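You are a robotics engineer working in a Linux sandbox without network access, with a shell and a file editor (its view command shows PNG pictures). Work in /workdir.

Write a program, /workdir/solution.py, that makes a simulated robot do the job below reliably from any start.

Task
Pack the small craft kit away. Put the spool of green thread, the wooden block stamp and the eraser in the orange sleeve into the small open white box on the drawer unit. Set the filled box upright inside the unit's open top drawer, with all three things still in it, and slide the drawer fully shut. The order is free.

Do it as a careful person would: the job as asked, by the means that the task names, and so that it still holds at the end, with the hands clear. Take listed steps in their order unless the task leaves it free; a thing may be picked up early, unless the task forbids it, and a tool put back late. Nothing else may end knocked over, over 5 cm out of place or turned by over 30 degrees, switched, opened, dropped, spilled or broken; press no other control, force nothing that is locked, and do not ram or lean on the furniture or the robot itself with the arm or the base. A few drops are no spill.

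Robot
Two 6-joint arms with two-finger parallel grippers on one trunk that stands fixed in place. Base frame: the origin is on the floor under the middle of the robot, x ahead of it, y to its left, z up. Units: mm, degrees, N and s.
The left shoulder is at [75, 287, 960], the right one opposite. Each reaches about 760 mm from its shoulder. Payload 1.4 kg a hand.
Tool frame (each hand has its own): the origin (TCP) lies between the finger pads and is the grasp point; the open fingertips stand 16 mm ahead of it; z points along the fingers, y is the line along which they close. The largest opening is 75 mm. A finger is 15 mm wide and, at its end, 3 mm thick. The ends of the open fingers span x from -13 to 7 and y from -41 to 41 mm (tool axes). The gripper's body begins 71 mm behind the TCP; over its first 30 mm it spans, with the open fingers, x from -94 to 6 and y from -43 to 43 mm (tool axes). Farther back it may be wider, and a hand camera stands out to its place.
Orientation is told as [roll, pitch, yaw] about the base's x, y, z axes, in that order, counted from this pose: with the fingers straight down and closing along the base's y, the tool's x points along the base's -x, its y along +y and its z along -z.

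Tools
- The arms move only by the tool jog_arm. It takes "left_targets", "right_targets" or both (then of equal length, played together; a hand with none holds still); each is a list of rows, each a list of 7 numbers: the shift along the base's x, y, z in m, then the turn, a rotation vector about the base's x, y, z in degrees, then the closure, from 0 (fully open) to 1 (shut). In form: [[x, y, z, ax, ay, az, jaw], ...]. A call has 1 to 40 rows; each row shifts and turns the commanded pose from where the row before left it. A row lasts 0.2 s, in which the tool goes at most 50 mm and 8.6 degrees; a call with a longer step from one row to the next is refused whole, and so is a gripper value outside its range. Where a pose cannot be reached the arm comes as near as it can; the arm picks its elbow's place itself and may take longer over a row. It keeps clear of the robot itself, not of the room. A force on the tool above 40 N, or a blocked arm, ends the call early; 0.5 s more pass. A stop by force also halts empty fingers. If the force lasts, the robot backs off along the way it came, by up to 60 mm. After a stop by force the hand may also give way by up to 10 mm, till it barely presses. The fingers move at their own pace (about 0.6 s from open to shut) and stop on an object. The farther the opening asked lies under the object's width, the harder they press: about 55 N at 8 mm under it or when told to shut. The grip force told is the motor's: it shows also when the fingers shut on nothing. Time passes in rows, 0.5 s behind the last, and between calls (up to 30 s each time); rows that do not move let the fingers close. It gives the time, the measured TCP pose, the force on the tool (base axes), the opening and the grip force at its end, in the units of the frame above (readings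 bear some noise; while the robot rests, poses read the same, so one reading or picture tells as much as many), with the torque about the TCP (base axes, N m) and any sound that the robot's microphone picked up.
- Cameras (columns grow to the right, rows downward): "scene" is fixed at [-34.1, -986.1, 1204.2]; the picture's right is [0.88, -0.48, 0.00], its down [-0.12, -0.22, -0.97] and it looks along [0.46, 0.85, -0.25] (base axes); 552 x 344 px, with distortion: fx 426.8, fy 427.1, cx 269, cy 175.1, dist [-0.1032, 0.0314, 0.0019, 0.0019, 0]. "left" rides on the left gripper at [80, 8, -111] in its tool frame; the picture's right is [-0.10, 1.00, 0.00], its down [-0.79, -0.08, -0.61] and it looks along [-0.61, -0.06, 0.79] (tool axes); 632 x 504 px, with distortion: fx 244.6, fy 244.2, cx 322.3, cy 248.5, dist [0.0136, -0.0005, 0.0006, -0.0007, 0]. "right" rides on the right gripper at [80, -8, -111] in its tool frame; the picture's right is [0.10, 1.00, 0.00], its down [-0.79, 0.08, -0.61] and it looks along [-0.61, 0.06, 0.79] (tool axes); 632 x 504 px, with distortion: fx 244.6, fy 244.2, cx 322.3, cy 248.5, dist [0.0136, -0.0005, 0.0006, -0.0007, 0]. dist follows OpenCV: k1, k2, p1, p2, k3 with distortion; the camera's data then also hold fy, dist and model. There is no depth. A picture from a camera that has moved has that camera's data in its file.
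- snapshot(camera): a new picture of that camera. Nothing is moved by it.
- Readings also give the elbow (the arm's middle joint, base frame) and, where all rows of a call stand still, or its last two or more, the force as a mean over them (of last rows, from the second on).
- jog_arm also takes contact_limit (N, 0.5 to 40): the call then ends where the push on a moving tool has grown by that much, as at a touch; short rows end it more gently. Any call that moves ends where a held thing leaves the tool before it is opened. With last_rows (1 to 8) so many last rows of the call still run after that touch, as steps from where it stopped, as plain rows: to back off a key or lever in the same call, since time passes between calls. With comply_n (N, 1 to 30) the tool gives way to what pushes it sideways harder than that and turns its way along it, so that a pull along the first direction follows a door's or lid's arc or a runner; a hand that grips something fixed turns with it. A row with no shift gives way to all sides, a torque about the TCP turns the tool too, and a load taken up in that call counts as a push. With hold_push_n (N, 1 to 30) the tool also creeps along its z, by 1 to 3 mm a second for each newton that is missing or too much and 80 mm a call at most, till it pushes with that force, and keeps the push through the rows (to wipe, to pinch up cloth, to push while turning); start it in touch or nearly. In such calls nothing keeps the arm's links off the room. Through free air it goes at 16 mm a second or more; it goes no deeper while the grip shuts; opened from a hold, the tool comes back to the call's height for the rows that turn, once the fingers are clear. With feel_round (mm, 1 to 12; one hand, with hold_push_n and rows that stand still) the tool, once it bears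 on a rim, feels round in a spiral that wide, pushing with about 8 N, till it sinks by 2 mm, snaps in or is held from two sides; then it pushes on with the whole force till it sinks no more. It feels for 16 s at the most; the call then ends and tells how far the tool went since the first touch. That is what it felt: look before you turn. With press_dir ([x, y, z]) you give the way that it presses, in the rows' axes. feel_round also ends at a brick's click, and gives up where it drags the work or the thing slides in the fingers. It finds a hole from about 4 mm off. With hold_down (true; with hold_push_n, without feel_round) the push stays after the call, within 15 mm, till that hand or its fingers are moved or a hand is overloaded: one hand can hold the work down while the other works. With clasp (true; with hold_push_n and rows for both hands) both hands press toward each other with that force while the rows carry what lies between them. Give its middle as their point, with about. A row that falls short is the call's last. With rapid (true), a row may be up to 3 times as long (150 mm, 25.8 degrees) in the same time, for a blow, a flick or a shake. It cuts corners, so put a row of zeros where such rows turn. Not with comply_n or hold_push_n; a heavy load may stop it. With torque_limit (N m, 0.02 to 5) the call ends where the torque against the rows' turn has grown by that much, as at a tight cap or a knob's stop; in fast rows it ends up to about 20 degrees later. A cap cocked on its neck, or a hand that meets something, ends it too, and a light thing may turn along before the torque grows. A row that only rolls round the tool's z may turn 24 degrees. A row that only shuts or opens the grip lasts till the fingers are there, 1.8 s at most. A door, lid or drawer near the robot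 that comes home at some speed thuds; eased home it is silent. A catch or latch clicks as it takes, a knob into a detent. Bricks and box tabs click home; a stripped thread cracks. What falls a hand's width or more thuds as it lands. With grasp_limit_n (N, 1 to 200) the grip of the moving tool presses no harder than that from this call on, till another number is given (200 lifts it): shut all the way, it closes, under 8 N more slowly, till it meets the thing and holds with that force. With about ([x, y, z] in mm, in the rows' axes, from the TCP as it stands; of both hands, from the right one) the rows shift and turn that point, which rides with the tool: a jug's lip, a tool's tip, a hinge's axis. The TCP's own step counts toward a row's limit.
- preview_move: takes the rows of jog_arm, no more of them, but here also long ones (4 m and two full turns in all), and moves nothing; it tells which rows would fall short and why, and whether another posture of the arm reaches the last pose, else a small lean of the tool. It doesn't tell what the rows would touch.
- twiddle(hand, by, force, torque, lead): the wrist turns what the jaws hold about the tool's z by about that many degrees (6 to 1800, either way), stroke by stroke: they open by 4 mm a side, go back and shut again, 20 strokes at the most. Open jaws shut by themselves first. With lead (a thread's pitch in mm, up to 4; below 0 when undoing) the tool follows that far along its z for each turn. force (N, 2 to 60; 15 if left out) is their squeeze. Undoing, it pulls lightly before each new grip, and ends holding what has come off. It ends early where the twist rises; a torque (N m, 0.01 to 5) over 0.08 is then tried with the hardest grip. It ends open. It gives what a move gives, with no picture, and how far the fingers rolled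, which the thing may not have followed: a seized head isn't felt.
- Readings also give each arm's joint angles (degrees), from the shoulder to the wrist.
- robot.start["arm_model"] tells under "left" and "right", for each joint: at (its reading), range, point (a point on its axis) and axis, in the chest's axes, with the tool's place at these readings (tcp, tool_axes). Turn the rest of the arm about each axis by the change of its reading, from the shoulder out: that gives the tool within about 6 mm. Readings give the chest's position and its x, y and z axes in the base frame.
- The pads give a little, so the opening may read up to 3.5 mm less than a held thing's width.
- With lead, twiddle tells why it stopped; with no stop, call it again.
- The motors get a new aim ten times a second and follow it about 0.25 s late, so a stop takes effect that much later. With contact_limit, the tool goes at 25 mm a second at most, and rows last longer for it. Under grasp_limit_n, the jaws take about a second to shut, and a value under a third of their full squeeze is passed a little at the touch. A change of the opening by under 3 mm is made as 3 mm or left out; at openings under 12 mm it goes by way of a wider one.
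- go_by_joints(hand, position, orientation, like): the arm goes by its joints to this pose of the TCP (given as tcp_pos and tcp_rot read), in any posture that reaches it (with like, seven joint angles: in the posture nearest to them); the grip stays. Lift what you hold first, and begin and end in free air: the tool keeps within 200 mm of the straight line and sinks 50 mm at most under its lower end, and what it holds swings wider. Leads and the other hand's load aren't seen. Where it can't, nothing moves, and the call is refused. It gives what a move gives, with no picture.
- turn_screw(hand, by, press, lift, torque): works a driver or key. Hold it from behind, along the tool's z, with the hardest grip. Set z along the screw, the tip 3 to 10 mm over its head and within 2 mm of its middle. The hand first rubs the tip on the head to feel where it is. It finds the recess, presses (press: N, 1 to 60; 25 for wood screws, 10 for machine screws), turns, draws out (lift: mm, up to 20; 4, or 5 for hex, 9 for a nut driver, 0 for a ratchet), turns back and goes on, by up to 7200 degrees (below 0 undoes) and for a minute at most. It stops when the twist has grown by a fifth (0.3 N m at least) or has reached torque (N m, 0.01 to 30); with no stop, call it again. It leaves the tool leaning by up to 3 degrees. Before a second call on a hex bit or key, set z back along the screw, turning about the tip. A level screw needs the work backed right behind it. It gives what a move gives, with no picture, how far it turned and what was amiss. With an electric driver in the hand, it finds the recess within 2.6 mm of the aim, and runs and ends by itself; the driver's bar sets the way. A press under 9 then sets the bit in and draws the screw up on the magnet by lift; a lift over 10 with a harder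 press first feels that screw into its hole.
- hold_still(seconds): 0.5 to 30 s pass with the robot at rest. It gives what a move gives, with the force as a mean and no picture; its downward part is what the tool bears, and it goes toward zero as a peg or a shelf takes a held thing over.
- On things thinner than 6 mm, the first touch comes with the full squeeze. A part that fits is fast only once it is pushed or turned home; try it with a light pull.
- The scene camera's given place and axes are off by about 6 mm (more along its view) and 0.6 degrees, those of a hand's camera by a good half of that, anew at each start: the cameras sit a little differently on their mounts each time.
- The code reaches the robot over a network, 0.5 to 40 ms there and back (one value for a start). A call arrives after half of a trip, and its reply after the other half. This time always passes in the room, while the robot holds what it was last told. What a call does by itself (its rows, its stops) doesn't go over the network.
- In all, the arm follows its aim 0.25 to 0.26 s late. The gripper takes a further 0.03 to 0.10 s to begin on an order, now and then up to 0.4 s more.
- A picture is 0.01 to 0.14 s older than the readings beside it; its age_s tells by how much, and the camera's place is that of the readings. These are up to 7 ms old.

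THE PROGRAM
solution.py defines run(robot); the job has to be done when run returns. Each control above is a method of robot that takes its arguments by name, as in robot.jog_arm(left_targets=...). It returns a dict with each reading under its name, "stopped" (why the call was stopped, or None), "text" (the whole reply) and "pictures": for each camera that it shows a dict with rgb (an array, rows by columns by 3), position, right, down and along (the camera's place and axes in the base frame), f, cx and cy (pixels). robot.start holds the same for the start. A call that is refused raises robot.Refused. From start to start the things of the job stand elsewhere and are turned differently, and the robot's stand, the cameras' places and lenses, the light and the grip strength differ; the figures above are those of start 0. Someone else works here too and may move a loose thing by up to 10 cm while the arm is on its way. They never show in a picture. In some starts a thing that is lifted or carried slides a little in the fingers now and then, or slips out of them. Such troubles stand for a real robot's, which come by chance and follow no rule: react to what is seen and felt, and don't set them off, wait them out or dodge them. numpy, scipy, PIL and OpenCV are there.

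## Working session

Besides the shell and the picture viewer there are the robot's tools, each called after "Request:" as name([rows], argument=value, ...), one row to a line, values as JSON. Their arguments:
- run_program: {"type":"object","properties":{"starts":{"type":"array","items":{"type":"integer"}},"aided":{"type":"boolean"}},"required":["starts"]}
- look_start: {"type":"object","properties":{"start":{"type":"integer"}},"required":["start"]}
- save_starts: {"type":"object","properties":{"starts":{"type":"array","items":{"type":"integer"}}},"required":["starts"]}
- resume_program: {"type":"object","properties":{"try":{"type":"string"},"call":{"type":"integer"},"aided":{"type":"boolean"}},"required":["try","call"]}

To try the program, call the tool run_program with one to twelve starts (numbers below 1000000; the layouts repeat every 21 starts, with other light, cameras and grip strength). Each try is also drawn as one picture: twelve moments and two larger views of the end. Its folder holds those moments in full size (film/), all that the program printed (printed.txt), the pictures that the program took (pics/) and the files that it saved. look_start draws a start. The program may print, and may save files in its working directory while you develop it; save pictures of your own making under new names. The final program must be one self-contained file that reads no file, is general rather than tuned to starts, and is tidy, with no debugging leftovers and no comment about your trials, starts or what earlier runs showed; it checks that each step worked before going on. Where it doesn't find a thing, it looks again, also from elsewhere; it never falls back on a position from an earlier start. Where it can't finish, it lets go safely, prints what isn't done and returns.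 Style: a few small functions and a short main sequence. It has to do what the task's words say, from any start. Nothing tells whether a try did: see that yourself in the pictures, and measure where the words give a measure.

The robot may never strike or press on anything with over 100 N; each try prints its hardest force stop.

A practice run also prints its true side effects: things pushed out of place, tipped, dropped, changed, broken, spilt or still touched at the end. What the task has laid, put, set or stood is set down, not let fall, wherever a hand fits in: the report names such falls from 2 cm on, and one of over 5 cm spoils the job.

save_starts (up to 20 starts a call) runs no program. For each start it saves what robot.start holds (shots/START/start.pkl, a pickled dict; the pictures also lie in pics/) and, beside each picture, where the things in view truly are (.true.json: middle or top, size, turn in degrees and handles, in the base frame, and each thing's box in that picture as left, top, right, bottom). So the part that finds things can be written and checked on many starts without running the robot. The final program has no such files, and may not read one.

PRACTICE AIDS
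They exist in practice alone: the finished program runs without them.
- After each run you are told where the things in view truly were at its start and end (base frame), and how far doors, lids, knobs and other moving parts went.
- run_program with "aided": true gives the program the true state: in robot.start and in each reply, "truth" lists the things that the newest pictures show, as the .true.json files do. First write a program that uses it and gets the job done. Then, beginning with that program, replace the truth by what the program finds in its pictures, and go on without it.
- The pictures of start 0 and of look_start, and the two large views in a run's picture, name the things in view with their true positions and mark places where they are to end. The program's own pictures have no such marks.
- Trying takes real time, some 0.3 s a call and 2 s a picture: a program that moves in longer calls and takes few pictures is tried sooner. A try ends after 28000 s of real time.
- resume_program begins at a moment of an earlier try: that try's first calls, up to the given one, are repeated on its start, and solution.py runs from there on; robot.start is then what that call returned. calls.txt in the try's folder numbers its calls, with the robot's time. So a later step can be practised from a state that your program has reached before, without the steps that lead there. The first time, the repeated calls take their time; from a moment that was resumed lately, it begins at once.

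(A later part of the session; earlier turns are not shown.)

```bash
cd /workdir && cat parts/p3*.py parts/p4*.py
```

```text
# ---------------------------------------------------------------- the arms

SAFE_HEIGHT = 62                     # all that travels stays this far above the unit's top
EMPTY = 1.2                          # fingers that shut farther than this hold nothing
SAG = 10                             # how far a soft arm may sink once it moves
WIDE_DOUBT = np.repeat([11, 3.3], 3)  # of a hand's pose by the readings alone
LONGEST = 510                        # from shoulder to wrist, just short of a straight arm
JOINT_MIDDLE, JOINT_RANGE = np.array([(0, 0, 0, 13.8, 0, 0), (150, 115, 150, 86, 70, 114)])
PLAY = np.array([.17, .7, .25, .33, .33, .22])       # how far friction keeps each joint behind its aim
FINGER = np.array([(16, -5, 5, 3), (0, -19, 7, 5.5), (-14, -36, 7, 8.5), (-30, -56, 7, 15),
                   (-41, -94, 7, 20), (-55, -94, 7, 24), (-72, -94, 7, 23)])   # z, front, rear, thickness
OUTLINE = [[(5, -41.2, 16.5), (7, -42.3, -4.1), (7, -52.2, -32.1), (7, -60.8, -52)],
           [(5, 40.5, 16.2), (7, 44.9, -14.5), (7, 57.7, -44.8), (7, 60.4, -52.8), (7, 60.6, -69.7)],
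           [(-2, -37.8, 16), (-19, -38.3, 0), (-56, -42.8, -30.3)],
           [(-2, 37.7, 16), (-19, 37.9, 0), (-52, 41.2, -27.4)],
           [(7, -16, -75.6), (7, 1, -75.6)], [(7, 7, -65.5), (7, 24, -65.5)],
           [(7, -59.9, -65.3), (7, -37.9, -80.1)],
           [(7, 59.5, -72.9), (7, 42.9, -85.3)]]       # of the open left hand, as its camera sees it


def hand(heading, tilt, place=(0, 0, 0), roll=0):
    """A tool pose whose fingers lean by tilt from straight down toward the heading."""
    lean = turned(np.multiply.outer(tilt, (0, -1, 0)))
    turn = (level(yaw=heading)[..., :3, :3] @ lean @ level(yaw=roll)[..., :3, :3]) * (-1, 1, -1)
    return rigid(turn, place)


def finger_points(gap, side):
    z, front, rear, thick = FINGER.T
    edges = [np.c_[x, side * (gap / 2 + t), z] for x in (front, rear) for t in (0 * thick, thick)]
    return np.concatenate([np.linspace(a, b, int(np.linalg.norm(b - a) / 10) + 1, endpoint=False)
                           for edge in edges for a, b in zip(edge, edge[1:])])


def hand_balls(gap, side):
    """Balls (x, y, z, radius) that cover the hand, its camera and the wrist."""
    fingers = np.r_[finger_points(gap, 1), finger_points(gap, -1)]
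    body = [(x, y, -76, 8) for x in (-90, -44, 3) for y in (-43, -15, 15, 43)]
    camera = [(x, 8 * side + y, z, 5) for x, z in [(72, -117), (88, -105), (84, -133), (100, -121)]
              for y in (-13, 0, 13)] + [(x, 0, -115, 12) for x in (10, 30, 50)]
    wrist = [(-44, 0, -110, 36), (-44, 0, -166, 55), (-44, 0, -240, 55)]
    return np.r_[np.c_[fingers, 0 * fingers[:, 0]], body, camera, wrist]


class Arm:
    """One arm. Its poses are true ones: the readings put right by what the last picture showed."""

    def __init__(self, robot, name, base):
        self.robot, self.name, self.base = robot, name, base
        self.side = 1 if name == "left" else -1
        self.shoulder = np.array([60., 300 * self.side, 960])
        self.foot = moved(base, self.shoulder[None])[0]
        self.error_turn, self.error_shift, self.sighted_at = np.eye(3), np.zeros(3), None
        self.jaw, self.mount, self.lead, self.trail = 0., None, np.zeros(6), []
        self.load, self.grip, self.taken_at = None, None, None
        self.take(robot.start)

    def take(self, reply):
        turn = Rotation.from_euler("xyz", reply[self.name + "_tcp_rot"], degrees=True).as_matrix()
        self.reading = rigid(turn * (-1, 1, -1), reply[self.name + "_tcp_pos"])
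        self.gap, self.force = reply[self.name + "_finger_gap"], np.array(reply[self.name + "_contact_force"])

    def wrist(self, reading):
        return reading[..., :3, 3] - reading[..., :3, :3] @ (44, 0, 166.3) - self.shoulder

    def error(self, reading):
        swing = level(yaw=bearing(self.wrist(reading)))[..., :3, :3]
        return swing @ self.error_turn @ np.swapaxes(swing, -1, -2)

    @property
    def pose(self):
        turn = self.error(self.reading) @ self.reading[:3, :3]
        return self.base @ rigid(turn, self.reading[:3, 3] + self.error_shift)

    def correct(self, pose):
        pose = inverse(self.base) @ pose
        swing = level(yaw=bearing(self.wrist(self.reading)))[:3, :3]
        self.error_turn = swing.T @ pose[:3, :3] @ self.reading[:3, :3].T @ swing
        self.error_shift, self.sighted_at = pose[:3, 3] - self.reading[:3, 3], self.reading

    def doubt(self):
        """How far the pose may be off, which grows with the way gone since the last picture."""
        if self.sighted_at is None:
            return WIDE_DOUBT
        step = step_between(self.sighted_at, self.reading)
        way = min(np.linalg.norm(step[:3]) / 400 + np.linalg.norm(step[3:]) / 90, 1)
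        return np.repeat([1.7 + 3.3 * way, .4 + way], 3)

    def reading_for(self, pose):
        pose = inverse(self.base) @ pose
        turn = np.swapaxes(self.error(pose), -1, -2) @ pose[..., :3, :3]
        return rigid(turn, pose[..., :3, 3] - self.error_shift)

    def joints(self, reading):
        """The six joint angles at these readings, and the distance from shoulder to wrist."""
        wrist = self.wrist(reading)
        local = level(yaw=-bearing(wrist))[..., :3, :3] @ reading[..., :3, :3]
        pitch = np.arctan2(local[..., 0, 2], local[..., 2, 2]) % (2 * np.pi)
        out = np.hypot(wrist[..., 0], wrist[..., 1]) - 20 - 74 * np.sin(pitch)
        up = wrist[..., 2] - 74 * np.cos(pitch)
        length = np.hypot(out, up)
        bend = np.arccos(np.clip((length ** 2 - 264 ** 2 - 252.2 ** 2) / (2 * 264 * 252.2), -1, 1))
        lift = np.arctan2(out, up) - np.arctan2(252.2 * np.sin(bend), 264 + 252.2 * np.cos(bend))
        roll = np.arctan2(local[..., 1, 0], local[..., 1, 1])
        angles = [lift, bend, pitch - lift - bend, -np.arcsin(local[..., 1, 2].clip(-1, 1)), roll]
        return np.stack([bearing(wrist), *np.degrees(angles)], -1), length

    def reading_at(self, angles):
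        pitches = np.cumsum(angles[1:4])
        turn = turned((0, 0, angles[0])) @ turned((0, pitches[2], 0)) @ turned((angles[4], 0, 0)) @ turned((0, 0, angles[5]))
        out, up = np.sin(np.radians([pitches, pitches + 90])) @ (264, 252.2, 74)
        return rigid(turn, self.shoulder + turned((0, 0, angles[0])) @ (20 + out, 0, up) + turn @ (44, 0, 166.3))

    def slack(self, pose):
        """How far within the arm's reach the poses are, roughly in mm."""
        angles, length = self.joints(self.reading_for(pose))
        return np.minimum(LONGEST - length, 3 * (JOINT_RANGE - abs(angles - JOINT_MIDDLE)).min(-1))

    def within_reach(self, pose):
        """The reading for a pose, drawn in toward the shoulder if it is too far out."""
        reading = self.reading_for(pose)
        for _ in range(3):
            out = self.wrist(reading) * (1, 1, 0)
            reading[:3, 3] -= out / np.linalg.norm(out) * max(self.joints(reading)[1] - LONGEST - 2, 0)
        return reading

    def balls(self, gap=None):
        balls = hand_balls(self.gap if gap is None else gap, self.side)
        return balls if self.load is None else np.r_[balls, thing_balls(self.load, self.grip)]

    def raised(self, pose, balls=None):
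        balls = self.balls() if balls is None else balls
        lowest = (pose[..., 2, :3] @ balls[:, :3].T - balls[:, 3]).min(-1) + pose[..., 2, 3]
        return level(z=np.maximum(SAFE_HEIGHT - lowest, 0)) @ pose

    def jog(self, rows, **options):
        """Play rows of shifts and turns. Tells why it stopped, if it did."""
        self.trail += list(rows)
        for first in range(0, len(rows), 40):
            part = [[*map(float, row[:3] / 1000), *map(float, row[3:]), self.jaw] for row in rows[first:first + 40]]
            reply = self.robot.jog_arm(**{self.name + "_targets": part}, **options)
            self.take(reply)
            if reply["stopped"]:
                return reply["stopped"]

    def follow(self, poses, pace=26, **options):
        """Move through poses, with each joint's aim led by its play in the way that it turns."""
        way = [self.reading]
        for reading in map(self.within_reach, poses):
            step = step_between(way[-1], reading)
            count = int(max(np.linalg.norm(step[:3]) / pace, np.linalg.norm(step[3:]) * 5 / pace)) + 1
            way += list(nudged(way[-1], np.linspace(0, step, count + 1)[1:]))
        angles, aims = self.joints(np.array(way))[0], []
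        for now, turn in zip(angles, np.diff(angles, axis=0, prepend=angles[:1])):
            self.lead = np.clip(self.lead + 10 * turn, -PLAY, PLAY)
            aims.append(self.reading_at(now + self.lead))
        return self.jog([step_between(a, b) for a, b in zip(aims, aims[1:])], **options)

    def go(self, poses, pace=26):
        stopped = self.follow(poses, pace if self.load is None else min(pace, 22))
        if stopped:
            raise Trouble(f"the {self.name} arm stopped: {stopped}")

    def settle(self, pose, close=2, tries=3):
        """The soft joints miss their aim, so ask again for what is missing."""
        for _ in range(tries):
            step = step_between(self.reading, self.within_reach(pose))
            if np.linalg.norm(step * (1, 1, .6, 1, 1, 1)) > close:
                self.go([pose], 12)

    def upright_way(self, pose):
        rise = pose[2, 3] - self.pose[2, 3]
        return [level(z=-rise * k) @ pose for k in np.linspace(1, 0, int(abs(rise) / 20) + 2)[1:]]

    def lower(self, pose):
        """Go straight down to a pose; if something is in the way, go back."""
        self.trail, lead = [], self.lead
        for most in (26, 13, 8):
            if self.pose[2, 3] > pose[2, 3] + 3:
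                self.go(self.upright_way(pose), 15)
            if self.pose[2, 3] > pose[2, 3] + most:
                self.jog(-np.array(self.trail[::-1]))
                self.lead = lead
                raise Trouble(f"something is in the {self.name} hand's way")

    def rise(self):
        top = self.raised(self.pose)
        for _ in range(3):
            if top[2, 3] > self.pose[2, 3] + 12:
                self.go(self.upright_way(level(z=SAG) @ top), 20)

    def travel(self, pose, close=4):
        """Go above a pose at a safe height. The hand swings round by way of pointing outward."""
        self.rise()
        ends, headings = [self.pose, self.raised(pose)], []
        for end in ends:
            outward = bearing(end[:3, 3] - self.foot)
            headings.append(wrapped(bearing(end[:3, 2] - end[:3, 0]) - outward))
            headings[-1] += wrapped(outward - bearing(self.base[:3, 0]))
        first, last = (rigid(level(yaw=-h)[:3, :3] @ e[:3, :3], e[:3, 3]) for e, h in zip(ends, headings))
        step, swing = step_between(first, last), headings[1] - headings[0]
        count = int(max(np.linalg.norm(step[:3]) / 20, (np.linalg.norm(step[3:]) + abs(swing)) / 4)) + 1
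        way = [self.raised(nudged(nudged(first, step * k), (0, 0, 0, 0, 0, headings[0] + swing * k)))
               for k in np.linspace(0, 1, count + 1)[1:]]
        self.go([level(z=SAG) @ between for between in way[:-1]] + way[-1:])
        self.settle(ends[1], close, 2)

    def park(self):
        x, y, _ = self.reading[:3, 3]
        if x > 420 or y * self.side < 240:
            self.travel(self.base @ hand(0, 0, (290, 280 * self.side, 1016)), 30)

    def open(self, gap):
        jaw = float(1 - min(gap, 75) / 75)
        if jaw != self.jaw:
            self.jaw = jaw
            self.jog(np.zeros((3, 6)))

    def rest(self):
        self.take(self.robot.hold_still(seconds=.5))

    def snapshot(self):
        """A picture taken at rest, with the hand masked out. The first one tells how the camera sits."""
        self.rest()
        picture = Picture(self.robot.snapshot(camera=self.name)["pictures"][self.name])
        if self.mount is None:
            self.mount = self.find_mount(picture)
        mask = np.zeros(picture.free.shape, np.uint8)
        palm = np.array(grid((-94, 7), (-47, 47), (-66, -95))).T
        fingers = [finger_points(self.gap, s) for s in (1, -1)]
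        for part in [palm] + [f[keep] for f in fingers for keep in (f[:, 2] >= -14, f[:, 2] <= -14)]:
            picture.cover(mask, moved(inverse(self.mount), part))
        picture.free = cv2.dilate(mask, np.ones((7, 7))) == 0
        return picture

    def find_mount(self, picture):
        outline = Body("hand", Shape(2.5), np.eye(4))
        for line in OUTLINE:
            line = np.array(line) * (1, self.side, 1)
            for a, b in zip(line, line[1:]):
                outline.shape.line(a, b, (1, 0, 0))

        def score(mounts, reach):
            return picture.edge_match(outline.shape.edges, inverse(mounts), np.eye(4), [], reach)[0].sum(1)

        doubt = np.array([4, 2.5, 4, .3, .3, .3])
        told = inverse(self.reading) @ picture.told
        tries = np.array([climb(score, told, doubt, (9, 7, 5, 4, 3, 2, 2, 1.5, 1.5)) for _ in range(3)])
        poses = [tries[score(tries, 1.2).argmax()], outline.pose]
        return refine(picture, np.eye(4), [outline], poses, poses, [doubt / 2, 0 * doubt])[0]


def thing_balls(thing, pose):
    x, y, z = thing.size / 2
    underside = np.array(grid(np.arange(12 - x, x - 8, 18), np.arange(12 - y, y - 8, 18), [-z])).T
    points = moved(pose, np.r_[thing.shape.edges[::3, :3], underside])
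    return np.c_[points, 0 * points[:, 0]]


# ---------------------------------------------------------------- what is where

def pick_best(score, poses, doubt, reaches, count):
    """Climb from the best few poses that lie apart, and return the best result."""
    value = np.concatenate([score(poses[k:k + 3000], reaches[0]) for k in range(0, len(poses), 3000)])
    found = []
    while len(found) < count and np.isfinite(value.max()):
        start = poses[value.argmax()]
        found.append(climb(score, start, doubt, reaches, 150))
        apart = np.linalg.norm(poses[:, :3, 3] - start[:3, 3], axis=1) / doubt[0]
        value[apart + np.linalg.norm(poses[:, :3, 0] - start[:3, 0], axis=1) * 57 / doubt[5] < 4] = -np.inf
    return found[score(np.array(found), reaches[-1]).argmax()]


class Kit:
    """The unit, its drawer, the four things and the arms, kept up to date by pictures."""

    def __init__(self, robot):
        self.robot = robot
        self.unit, self.drawer = Body("unit", make_unit(), np.eye(4)), Body("drawer", make_drawer())
        flat, on_side = (0, 0, 0), (90, 0, 0)
        self.box = Body("box", make_box(), None, BLUISH, [flat])
        self.stamp = Body("stamp", make_stamp(), None, WOOD, [flat, on_side, (180, 0, 0)])
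        self.eraser = Body("eraser", make_eraser(), None, ORANGE, [flat, on_side])
        self.spool = Body("spool", make_spool(), None, GREEN, [flat, on_side])
        self.items = [self.stamp, self.eraser, self.spool]
        self.things = [self.box] + self.items
        self.arms, self.room, self.busy = [], [], None

    def find_unit(self, data):
        """Search the room ahead of the robot for the unit and its open drawer in the scene picture."""
        picture = Picture(data)
        unit, drawer = self.unit.shape, self.drawer.shape

        def score(poses, reach, stride=1):
            total = 0
            for shape, at in (unit, poses), (drawer, poses @ self.drawer.pose):
                match, seen, _ = picture.edge_match(shape.edges[::stride], at, picture.told, [], reach)
                total = total + (match - .15 * seen).sum(1)
            return total

        self.drawer.pose = level(-240)
        x, y, yaw = grid(np.arange(330, 720, 14), np.arange(-500, 550, 14), np.arange(-60, 61, 5))
        poses = level(x, y, TOP_HEIGHT, yaw)
        rough = np.concatenate([score(poses[k:k + 3000], 3.5, 6) for k in range(0, len(poses), 3000)])
        pose = pick_best(score, poses[np.argsort(-rough)[:400]], (12, 12, 8, .4, .4, 3), (4, 3, 3, 2, 2, 1.5, 1.2, 1), 5)
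        base = inverse(level(*pose[:2, 3], TOP_HEIGHT, bearing(pose[:3, 0])))
        self.arms = [Arm(self.robot, name, base) for name in ("left", "right")]
        self.room = [Body("robot", Shape(1, [(-200, -430, 0), (164, 430, 922)]), base),
                     Body("desk and wall", Shape(1, [(-300, -900, -780), (600, -215, -15)],
                                                 [(-300, -900, -780), (600, -275, 120)],
                                                 [(-400, 400, -780), (600, 900, 900)]), np.eye(4))]
        eye = inverse(pose) @ picture.told
        self.drawer.pose = level(-self.find_opening(picture, eye, np.arange(150, 340, 2)))
        self.read_things(picture, eye, self.things)

    def find_opening(self, picture, eye, openings):
        poses = level(-openings)
        match, seen, _ = picture.edge_match(self.drawer.shape.edges, poses, eye, screens_of(self.drawer, [self.unit]), 1.5)
        across = self.drawer.shape.edges[:, 3] == 0
        value = (match - .3 * seen)[:, across].sum(1)
        return openings[value.argmax()]

    def placed(self, *without):
        return [b for b in [self.unit, self.drawer] + self.things if b.pose is not None and b not in without]

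    def near_arm(self, body):
        place = np.zeros(2) if body.pose is None else body.pose[:2, 3]
        return min(self.arms, key=lambda arm: np.hypot(*(arm.foot[:2] - place)))

    def loose(self):
        return [item for item in self.items if item.pose is not None and item.inside is None]

    def missing(self):
        return [thing.name for thing in self.things if thing.pose is None]

    def stowed(self):
        return self.box.bottom() < DRAWER_FLOOR + 10

    def with_contents(self, thing):
        return [thing] + (self.packed() if thing is self.box else [])

    def packed(self):
        return [item for item in self.items if item.inside is not None]

    def shift(self, thing, pose):
        """Believe a thing to be at a new pose, or None for unknown; what is in the box goes with it."""
        thing.pose, thing.inside = pose, None
        if thing is not self.box and pose is not None and self.box.pose is not None:
            inside = inverse(self.box.pose) @ pose
            if (abs(inside[:3, 3]) < (60, 45, 22)).all():
                inside[2, 3] = max(inside[2, 3], BOX_FLOOR - BOX_RIM / 2 + thing.height(inside) / 2)
                thing.inside = inside
        for item in self.packed():
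            item.pose = None if self.box.pose is None else self.box.pose @ item.inside

    def quality(self, picture, eye, thing, pose, screens):
        """How well edges and colours agree with a pose (0 to 1), and what share of it is in view."""
        match, seen, facing = picture.edge_match(thing.shape.edges, pose[None], eye, screens, 1.5)
        colour, shown, _ = picture.colour_match(thing.shape.spots, pose[None], eye, screens)
        edges, kinds = match.sum() / (seen.sum() + 3), thing.shape.spots[:, 6]
        parts = [colour[0, shown[0] & (kinds == kind)] for kind in (GREEN, ORANGE, WOOD)]
        colour = min([(part.sum() + 1) / (len(part) + 2) for part in parts if len(part) > 2], default=edges - .1)
        return edges, colour, seen.sum() / facing.sum()

    def search(self, picture, eye, thing, score):
        """Try the thing wherever its colour shows on the top, in the drawer or in the box."""
        floors = [(level(210), 210, 200), (self.drawer.pose @ level(200, 0, DRAWER_FLOOR), 180, 160)]
        if thing is not self.box and self.box.pose is not None:
            floors = [(self.box.pose @ level(z=z - 19.5), 56, 41) for z in (0, 12, 27)] + floors * (thing.inside is None)
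        rays, poses = picture.rays(thing.colour) @ eye[:3, :3].T, []
        for floor, length, width in floors:
            for rest in thing.rests:
                span = (floor[2, 3] + rest[2, 3] - eye[2, 3]) / rays[:, 2]
                points = moved(inverse(floor), (eye[:3, 3] + rays * span[:, None])[span > 0])
                points = points[(abs(points[:, :2]) < (length, width)).all(1)]
                if len(points) >= 3 and eye[2, 3] > floor[2, 3] + 2 * rest[2, 3] + 15:
                    count = min(40 * len(points), 1500 if rest is thing.rests[0] else 600)
                    x, y = (points[RNG.integers(len(points), size=count), :2] + RNG.normal(0, 4, (count, 2))).T
                    poses.append(floor @ level(x, y, 0, RNG.uniform(0, 360, count)) @ rest)
        if poses:
            spread = thing.size.max() / 9
            return pick_best(score, np.concatenate(poses), (spread, spread, 0, 0, 0, 15), (4, 3, 2, 2, 1.5, 1.5), 3)

    def read_thing(self, picture, eye, thing):
        """Check a thing where it is believed to be; unless it clearly is there, look for it."""
        screens = screens_of(thing, self.placed(*self.with_contents(thing)))
        pose, (edges, colour, share), thing.seen = thing.pose, (0, 0, 1), False

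        def score(poses, reach):
            usual = poses[:, 2, 2] > .9
            return picture.score(thing.shape, poses, eye, screens, reach) * np.where(usual, 1, .85)

        if pose is not None:
            _, first_colour, first_share = self.quality(picture, eye, thing, pose, screens)
            if first_share < .25:
                return
            pose = climb(score, pose, (4, 4, 0, 0, 0, 4), (4, 3, 2, 1.5, 1.5), 120)
            edges, colour, share = thing.report = self.quality(picture, eye, thing, pose, screens)
            thing.seen = min(edges, colour) > .42 and edges + colour > 1.05 and share > .25
        if min(edges, colour) < .6 and (share > .5 or not thing.seen):
            other = self.search(picture, eye, thing, score)
            if other is not None and (pose is None or np.diff(score(np.array([pose, other]), 1.5))[0] > 4):
                new_edges, new_colour, new_share = thing.report = self.quality(picture, eye, thing, other, screens)
                if min(new_edges, new_colour) > .52 and new_share > (.65 if thing is self.box else .45):
                    pose, thing.seen, thing.doubt = other, True, 8
        if thing.seen:
            if thing is not self.eraser and thing.pose is not None and pose[:3, 0] @ thing.pose[:3, 0] < 0:
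                pose = nudged(pose, (0, 0, 0, 0, 0, 180))
            self.shift(thing, pose)
        elif thing.pose is not None and first_share > .5 and max(first_colour, colour) < .3:
            self.shift(thing, None)

    def read_things(self, picture, eye, things):
        x, y = grid(np.arange(10, 420, 15), np.arange(-175, 176, 15))
        white = np.r_[np.c_[x, y, 0 * x], moved(self.drawer.pose, np.c_[x / 2 + 30, y * .8, 0 * x + DRAWER_FLOOR])]
        for blocks, pose in screens_of(self.room[0], self.placed()):
            white = white[~hidden(moved(inverse(pose), white)[None], (inverse(pose) @ eye)[None, :3, 3], blocks)[0]]
        picture.balance(moved(inverse(eye), white))
        for thing in things:
            self.read_thing(picture, eye, thing)

    def locate_hand(self, picture, arm, bodies):
        """The tool's pose at which the edges of the resting bodies fall on those of the picture."""
        tool, edges = arm.pose, []
        for body in bodies:
            seen = picture.view(body.shape.edges, body.pose[None], tool @ arm.mount, screens_of(body, bodies))[3]
            part = body.shape.edges[seen[0]][::1 if body.colour is None else 2]
            ways = (part[:, 3:12].reshape(-1, 3) @ body.pose[:3, :3].T).reshape(-1, 9)
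            edges.append(np.c_[moved(body.pose, part[:, :3]), ways, part[:, 12]])

        def score(tools, reach, chance=.3):
            match, seen, _ = picture.edge_match(np.concatenate(edges), inverse(tools @ arm.mount), np.eye(4), [], reach)
            return (match - chance * seen).sum(1)

        doubt = arm.doubt()
        tries = [climb(score, tool, doubt, (6, 5, 4, 3, 2, 2, 1.5, 1.5), 300) for _ in range(2)]
        if arm.sighted_at is None or score(np.array(tries), 1.5, .5).max() < 0:
            wide = [climb(score, tool, WIDE_DOUBT, (12, 10, 8, 6, 5, 4, 3, 3, 2, 2, 1.5, 1.5), 300) for _ in range(4)]
            if score(np.array(wide), 1.5).max() > score(np.array(tries), 1.5).max() + 10:
                tries, doubt = wide, WIDE_DOUBT
        return tries[score(np.array(tries), 1.5).argmax()], doubt

    def read_grip(self, picture, arm):
        """Find how the load lies in the fingers, and mask it out."""
        thing = arm.load
        screens = screens_of(thing, [])
        grip = climb(lambda poses, reach: picture.score(thing.shape, poses, arm.mount, screens, reach),
                     arm.grip, (4, 2, 4, 2.5, 7, 2.5), (6, 5, 4, 3, 2, 2, 1.5, 1.5, 1.2))
        edges, colour, share = thing.report = self.quality(picture, arm.mount, thing, grip, screens)
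        thing.seen = min(edges, colour) > .4
        if thing.seen:
            arm.grip = grip
        mask = np.zeros(picture.free.shape, np.uint8)
        picture.cover(mask, moved(inverse(arm.mount) @ arm.grip, thing.shape.edges[:, :3]))
        picture.free &= cv2.dilate(mask, np.ones((5, 5))) == 0

    def look(self, arm):
        """Take a picture with this hand, and put its pose and all that is in view right."""
        picture, carried = arm.snapshot(), []
        if arm.load is not None:
            carried = self.with_contents(arm.load)
            picture.balance(np.zeros((0, 3)))
            self.read_grip(picture, arm)
        priors = {body: body.pose for body in self.placed(*carried)}
        insides = {item: item.inside for item in self.packed()}
        tool, doubt = self.locate_hand(picture, arm, [b for b in priors if b.colour is None or b.doubt < 8])
        if carried:
            self.shift(arm.load, tool @ arm.grip)
        resting = [thing for thing in self.things if thing not in carried]
        self.read_things(picture, tool @ arm.mount, resting)
        priors.update({item: self.box.pose @ insides[item] for item in self.packed() if item in insides and self.box.seen})
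        seen = [thing for thing in resting if thing.seen]
        bodies = [self.unit, self.drawer] + seen
        tool, _, self.drawer.pose, *poses = refine(
            picture, arm.mount, bodies, [tool] + [body.pose for body in bodies],
            [arm.pose, self.unit.pose, self.drawer.pose] + [priors[t] if t.doubt < 8 and t in priors else t.pose for t in seen],
            [doubt, np.zeros(6), np.eye(6)[0]] + [t.doubt * np.array([1, 1, 0, 0, 0, 1]) for t in seen])
        arm.correct(tool)
        for thing, pose in zip(seen, poses):
            self.shift(thing, pose)
            thing.doubt = 2.5
        if carried:
            self.shift(arm.load, arm.pose @ arm.grip)
        return picture
```

```bash
cd /workdir && cat parts/p5*.py
```

```text
# ---------------------------------------------------------------- planning

PINCH = np.array([-2, 0, 6])         # the middle of the pads, in the tool's frame
TIPS = np.array([(5, 0, 16), (-5, 0, 16), (7, 0, 13)])
ROOMY = 9                            # more clearance than this gains nothing
PUSH_START = 12                      # how far before the drawer's front a push begins
PRESS, DRAG = 12, 65                 # how far below a thing's top the fingers aim to drag it, and for how far
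Grasp = namedtuple("Grasp", "value arm tool grip width gap")
Move = namedtuple("Move", "value clear grasp tool place")


def clearance(poses, balls, bodies, floor=-np.inf, sunk=ROOMY):
    """How far balls carried at these poses stay from the bodies. The floor counts as sunk."""
    out = np.full(len(poses), 50.)
    for body in bodies:
        local = np.float32(inverse(body.pose) @ poses)
        points = local[:, :3, :3] @ np.float32(balls[:, :3].T) + local[:, :3, 3:]
        for low, high in body.shape.blocks:
            if body.pose[2, 2] > .99 and body.pose[2, 3] + high[2] < floor + 2:
                low, high = low - (0, 0, sunk), high - (0, 0, sunk)
            away = abs(points - np.float32((low + high) / 2)[:, None]) - np.float32((high - low) / 2)[:, None]
            out = np.minimum(out, (away.max(1) - np.float32(balls[:, 3])).min(1))
    return out


def padded(arm, gap):
    """The hand's balls, with more margin round the parts that are far from the fingertips."""
    balls = hand_balls(gap, arm.side)
    balls[:, 3] += 6 * (balls[:, 3] > 0)
    return balls


def reach_value(arm, poses):
    """Minus infinity where the arm cannot go to a pose and above it; else more for an easier pose."""
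    slack = arm.slack(poses)
    keep = slack > 0
    slack[keep] = np.minimum(slack[keep], arm.slack(arm.raised(poses[keep], hand_balls(30, arm.side)[::3])) + 16)
    return np.where(slack > 0, .2 * np.minimum(slack, 15), -np.inf)


def holds(kit, thing):
    """Ways to pinch a thing: the middle of its upper edge, the closing direction, width and length."""
    top = thing.pose[:3, 3] + (0, 0, thing.height() / 2)
    axes = np.argsort(abs(thing.pose[2, :3]))[:2]
    if thing is kit.spool and 2 not in axes:
        return [(top, angle, 28, 0) for angle in range(0, 180, 12)]
    ways = [(thing.pose[:3, k], thing.size[k], thing.size[other]) for k, other in zip(axes, axes[::-1])]
    if thing is kit.box:
        return [(top + s * way * (width / 2 - 1.5), bearing(way), 3, length) for way, width, length in ways for s in (1, -1)]
    return [(top, bearing(way), width, length) for way, width, length in ways]


def grasp_clearance(kit, arm, thing, tools, gap, ignore=()):
    balls = padded(arm, gap)
    clear = clearance(tools, balls, kit.placed(thing, *ignore) + kit.room, thing.bottom())
    return np.minimum(clear, clearance(tools, balls, [thing])) if thing is kit.box else clear


def grasps(kit, arm, thing, ignore=()):
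    """A varied choice of good grasps. Fingers that close askew turn the thing square to them."""
    found = {}
    for top, closing, width, length in holds(kit, thing):
        span = max(length / 2 - 15, 0)
        skews = (0, 14, -14, 28, -28)[:1 if not length or width > 45 else 3 if thing is kit.box else 5]
        heading, tilt, offset, depth, skew = grid(closing + np.array([90, -90]), np.arange(-20, 66, 5),
                                                  np.linspace(-span, span, 2 * int(span / 12 + .5) + 1), (15, 10), skews)
        pinch = top + level(yaw=heading)[:, :3, 0] * offset[:, None] - np.outer(depth, UP)
        tools = hand(heading + skew, tilt)
        tools[:, :3, 3] = pinch - tools[:, :3, :3] @ PINCH
        tools[:, 2, 3] += np.maximum(thing.bottom() + .5 - moved(tools, TIPS)[..., 2].min(1), 0)
        value = reach_value(arm, tools) - .07 * abs(offset) - .03 * abs(tilt - 25) + .3 * depth \
            - .16 * abs(skew) - .25 * max(width - 40, 0)
        keep = np.flatnonzero(np.isfinite(value))
        keep = keep[np.argsort(-value[keep])[:500]]
        for play in (28, 16):
            gaps = np.minimum(width + play + .8 * abs(skew), 75)
            for gap in np.unique(gaps[keep]):
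                part = keep[gaps[keep] == gap]
                for k, clear in zip(part, grasp_clearance(kit, arm, thing, tools[part], gap, ignore)):
                    key = (round((heading[k] + skew[k]) % 360 / 24), tilt[k] // 10, np.sign(offset[k]), *np.round(top))
                    worth = value[k] + min(clear, ROOMY) + .06 * play - 18
                    if clear > 3 and (key not in found or worth > found[key].value):
                        square = level(*pinch[k], skew[k]) @ level(*-pinch[k]) @ thing.pose
                        found[key] = Grasp(worth, arm, tools[k], inverse(tools[k]) @ square, width, gap)
    return sorted(found.values(), key=lambda grasp: -grasp.value)[:24]


def resting(thing):
    """The thing's present way of resting, as a pose over the origin with its length along x."""
    pose = squared(thing.pose)
    length = max(pose[:3, :3].T * thing.size[:, None], key=lambda way: np.hypot(*way[:2]))
    return level(z=thing.height(pose) / 2, yaw=-bearing(length)) @ rigid(pose[:3, :3], (0, 0, 0))


def spots(kit, thing, frame, xs, ys, turns, margin):
    """Poses of a thing on a grid of a level frame that keep a margin from all else, and how much more."""
    x, y, yaw = grid(xs, ys, turns)
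    poses = frame @ level(x, y, 0, yaw) @ resting(thing)
    clear = clearance(poses, thing_balls(thing, np.eye(4)), kit.placed(*kit.with_contents(thing)), frame[2, 3], 100)
    return poses[clear > margin], clear[clear > margin] - margin


def in_box(kit, thing):
    """Places in the box, with their merits: on its floor, or else squarely on top of a flat item."""
    floor = kit.box.pose @ level(z=BOX_FLOOR - BOX_RIM / 2)
    poses, clear = spots(kit, thing, floor, np.arange(-42, 43, 6), np.arange(-24, 25, 6), np.arange(0, 360, 15), 4)
    places = [(poses, np.minimum(clear - 4, 0) + .03 * abs((inverse(floor) @ poses)[:, 0, 3]))]
    for below in kit.packed():
        top = below.bottom() + below.height()
        if below not in (thing, kit.spool) and top + 2 * resting(thing)[2, 3] < kit.box.bottom() + BOX_RIM + 1:
            on = level(*below.pose[:2, 3], top, bearing(below.pose[:3, 0]))
            poses, clear = spots(kit, thing, on, (-4, 0, 4), (0,), np.arange(0, 360, 10), 4)
            places.append((poses, np.minimum(clear - 4, 0) - 1 - 3 * abs((inverse(on) @ poses)[:, 1, 0])))
    return [np.concatenate(part) for part in zip(*places)]


def in_drawer(kit, thing):
    xs, ys = np.arange(80, -kit.drawer.pose[0, 3] - 50, 12), np.arange(-90, 91, 15)
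    poses, clear = spots(kit, thing, kit.drawer.pose @ level(z=DRAWER_FLOOR), xs, ys, np.arange(0, 360, 15), 12)
    return poses, .4 * np.minimum(clear - 20, 0)


def nearer(kit, thing):
    """Free places on the top, the better the nearer to the arms and the less in the way of other grasps."""
    edge = max(thing.size.max() / 2 + 8, 40)
    poses, clear = spots(kit, thing, np.eye(4), np.arange(edge, 230, 20), np.linspace(edge - 192, 192 - edge, 15),
                         np.arange(0, 360, 30), 12)
    arms = [kit.near_arm(t) for t in ([kit.box] if thing is not kit.box else kit.loose() or [thing])]
    ways = np.array([poses[:, :2, 3] - arm.foot[:2] for arm in arms])
    askew = abs(np.sin(np.radians(bearing(ways) - bearing(poses[:, :2, 0])))).mean(0) * (thing is not kit.spool)
    merit = .2 * np.minimum(clear - 25, 0) - .08 * np.maximum(np.linalg.norm(ways, axis=2).max(0) - 520, 0) - 4 * askew
    for item in kit.loose() if thing is kit.box else ():
        choice = [g for arm in kit.arms for g in grasps(kit, arm, item, [thing])[:12]]
        if choice:
            merit += np.max([np.where(room_beside(thing, poses, g.tool, padded(g.arm, g.gap)) > 8, g.value, -25)
                             for g in choice], 0)
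    return poses, merit


def room_beside(thing, poses, tool, balls):
    """The clearance between balls at a tool's pose and a thing, at each of its poses."""
    solid = Body(thing.name, Shape(1, [-thing.size / 2, thing.size / 2]), np.eye(4))
    return clearance(inverse(poses) @ tool, balls[balls[:, :3] @ tool[2, :3] + tool[2, 3] - balls[:, 3] < 65], [solid])


def placings(kit, thing, grasp, poses, merit, most=200):
    """The moves that set a thing down at these places, or as far into the box as the hand fits."""
    tools = poses @ inverse(grasp.grip)
    merit = merit + reach_value(grasp.arm, tools) + grasp.value - ROOMY - 3
    keep = np.argsort(-merit - RNG.uniform(0, 6, len(merit)))[:min(most, np.isfinite(merit).sum())]
    floors, moves = np.round(poses[keep, 2, 3] - thing.height(poses[keep]) / 2), []
    others, balls = kit.placed(*kit.with_contents(thing)) + kit.room, padded(grasp.arm, grasp.width + 6)
    for floor in np.unique(floors):
        part = keep[floors == floor]
        for short in (0, 6, 12, 24, 36):
            lifted = level(z=short) @ tools[part]
            clears = clearance(lifted, balls, others, floor)
            moves += [Move(merit[k] + min(clear, ROOMY) - .5 * short - 15 * (short > 15), clear, grasp, tool, poses[k])
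                      for k, tool, clear in zip(part, lifted, clears) if clear > 2]
            if floor != round(kit.box.bottom() + BOX_FLOOR) or clears.max() > ROOMY:
                break
    return moves


def all_moves(kit, thing, where):
    """The ways to take a thing to one of the places, the best first and one for each place."""
    choice, best = [g for arm in kit.arms for g in grasps(kit, arm, thing)], {}
    places = where(kit, thing) if choice else None
    for move in (m for grasp in choice for m in placings(kit, thing, grasp, *places)):
        key = (*np.round(move.place[:3, 3]), round(bearing(move.tool[:3, 1]) / 20))
        if key not in best or move.value > best[key].value:
            best[key] = move
    return sorted(best.values(), key=lambda move: -move.value)


def next_packing(kit, moves):
    """Of all items' moves into the box, the one that also leaves the best moves for the others."""
    best, best_value = (None, None), -np.inf
    for item in [item for item in moves if moves[item]]:
        firsts = moves[item][:400]
        poses, value = np.array([m.place for m in firsts]), np.array([m.value for m in firsts])
        for other in [other for other in moves if other is not item]:
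            stacked = -3 if (item, other) == (kit.stamp, kit.eraser) else -6 if other is kit.eraser and kit.stamp not in kit.packed() else -25
            after = np.full(len(poses), min(stacked + moves[other][0].grasp.value, -1) if moves[other] else -25.)
            for later in moves[other][:60] + moves[other][60::max(len(moves[other]) // 90, 1)]:
                balls = np.r_[padded(later.grasp.arm, later.grasp.width + 6), thing_balls(other, later.grasp.grip)]
                clear = room_beside(item, poses, later.tool, balls)
                after = np.maximum(after, np.where(clear > 3, later.value + np.minimum(clear - min(later.clear, ROOMY), 0), -25))
            value += after
        if value.max() > best_value:
            best, best_value = (item, firsts[value.argmax()]), value.max()
    return *best, best_value


def view_of(kit, arm, point, distance, steep=20):
    """A tool pose from which the hand's camera sees a point well; None if the arm has none."""
    turn, tilt, far = grid(np.arange(-45, 46, 15), np.arange(-5, 56, 5), distance * np.array([.85, 1, 1.15]))
    poses = hand(bearing(point - arm.foot) + turn, tilt)
    sights = (80, 0, -111) + far[:, None] * np.array([-.2, 0, .98])
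    poses[:, :3, 3] = point - (poses[:, :3, :3] @ sights[..., None])[..., 0]
    poses = arm.raised(poses)
    value = reach_value(arm, poses) - .15 * abs(tilt - steep) - .05 * abs(turn) - .02 * abs(far - distance)
    value[clearance(poses, padded(arm, 75), kit.placed() + kit.room) < 10] = -np.inf
    return poses[value.argmax()] if np.isfinite(value.max()) else None


def touching(points, heading, tilt, roll):
    """Poses that bring the middle of the shut fingertips to these points."""
    poses = hand(heading, tilt, roll=roll)
    poses[:, :3, 3] = points - poses[:, :3, :3] @ (0, 0, 16)
    return poses


def best_drag(kit, thing):
    """An arm, a pose of its shut fingertips in the box or as far over an item as can be, and the way to pull."""
    arm = kit.near_arm(thing)
    outward = level(yaw=bearing(thing.pose[:3, 3] - arm.foot))[:3, 0]
    turn, tilt, roll, offset = grid(np.arange(-15, 16, 5), np.arange(40, 89, 3), (0, 45, -45, 90, -90), np.arange(-44, 45, 3))
    points = thing.pose[:3, 3] + np.outer(offset, outward) + (0, 0, thing.height() / 2 - PRESS * (thing is kit.box))
    poses = touching(points, bearing(outward) + turn, tilt, roll)
    poses[:, 2, 3] += points[:, 2] - moved(poses, np.r_[finger_points(0, 1), finger_points(0, -1)])[..., 2].min(1)
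    far_edge = 14 if thing is kit.spool else (thing.size / 2 / (abs(outward @ thing.pose[:3, :3]) + 1e-6)).min()
    value = reach_value(arm, poses) - .4 * abs(offset - (far_edge + 10) * (thing is not kit.box)) - .05 * (abs(turn) + tilt)
    keep, balls = np.flatnonzero(np.isfinite(value) & (offset > 8 - far_edge)), padded(arm, 0)
    clear = np.min([clearance(level(*-way * outward) @ poses[keep], balls, kit.placed(thing) + kit.room, 0, 5)
                    for way in np.linspace(0, DRAG, 4)], 0)
    if thing is kit.box:
        clear = np.minimum(clear, clearance(poses[keep], balls, [thing]))
    keep, value = keep[clear > 2], (value[keep] + .3 * np.minimum(clear, ROOMY))[clear > 2]
    return (arm, poses[keep[value.argmax()]], -DRAG * outward) if len(keep) else None


def best_push(kit):
    """An arm, a pose of its shut fingers at the drawer's front, and how far it can push from there."""
    front, best, best_value = kit.drawer.pose[0, 3], None, -np.inf
    heading, tilt, roll, y = grid(np.arange(-90, 91, 10), np.arange(-20, 66, 7), (0, 45, -45, 90, -90), np.arange(-120, 121, 30))
    poses = touching(np.c_[0 * y + front, y, 0 * y - 45], heading, tilt, roll)
    fingers = moved(poses, np.r_[finger_points(0, 1), finger_points(0, -1)])
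    sloping = np.where(fingers[..., 2] < -18, fingers[..., 0], -np.inf).max(1) - front
    poses[:, 0, 3] -= sloping
    for arm in kit.arms:
        balls, start = hand_balls(0, arm.side), level(-PUSH_START) @ poses
        value = reach_value(arm, start) - .01 * (abs(y) + abs(roll) + np.hypot(*arm.foot[:2])) + 4 * poses[:, 0, 2] - .3 * sloping
        keep = np.flatnonzero(np.isfinite(value) & (sloping < 12))
        keep = keep[clearance(start[keep], balls, [kit.unit, kit.drawer] + kit.room) > 6]
        keep = keep[clearance(poses[keep], balls[balls[:, 2] < -35], [kit.drawer]) > 4]
        for way in np.linspace(0, -front, 5)[1:]:
            ends = level(way) @ poses[keep]
            clear = clearance(ends, balls[balls[:, 2] < -10], [kit.unit] + kit.room)
            good = (clear > 4) & (arm.slack(level(25) @ ends) > 0)
            keep, worth = keep[good], (way + 100 * (way == -front) + value[keep] + .5 * np.minimum(clear, 12))[good]
            if len(keep) and worth.max() > best_value:
                best, best_value = (arm, poses[keep[worth.argmax()]], way), worth.max()
    return best
```

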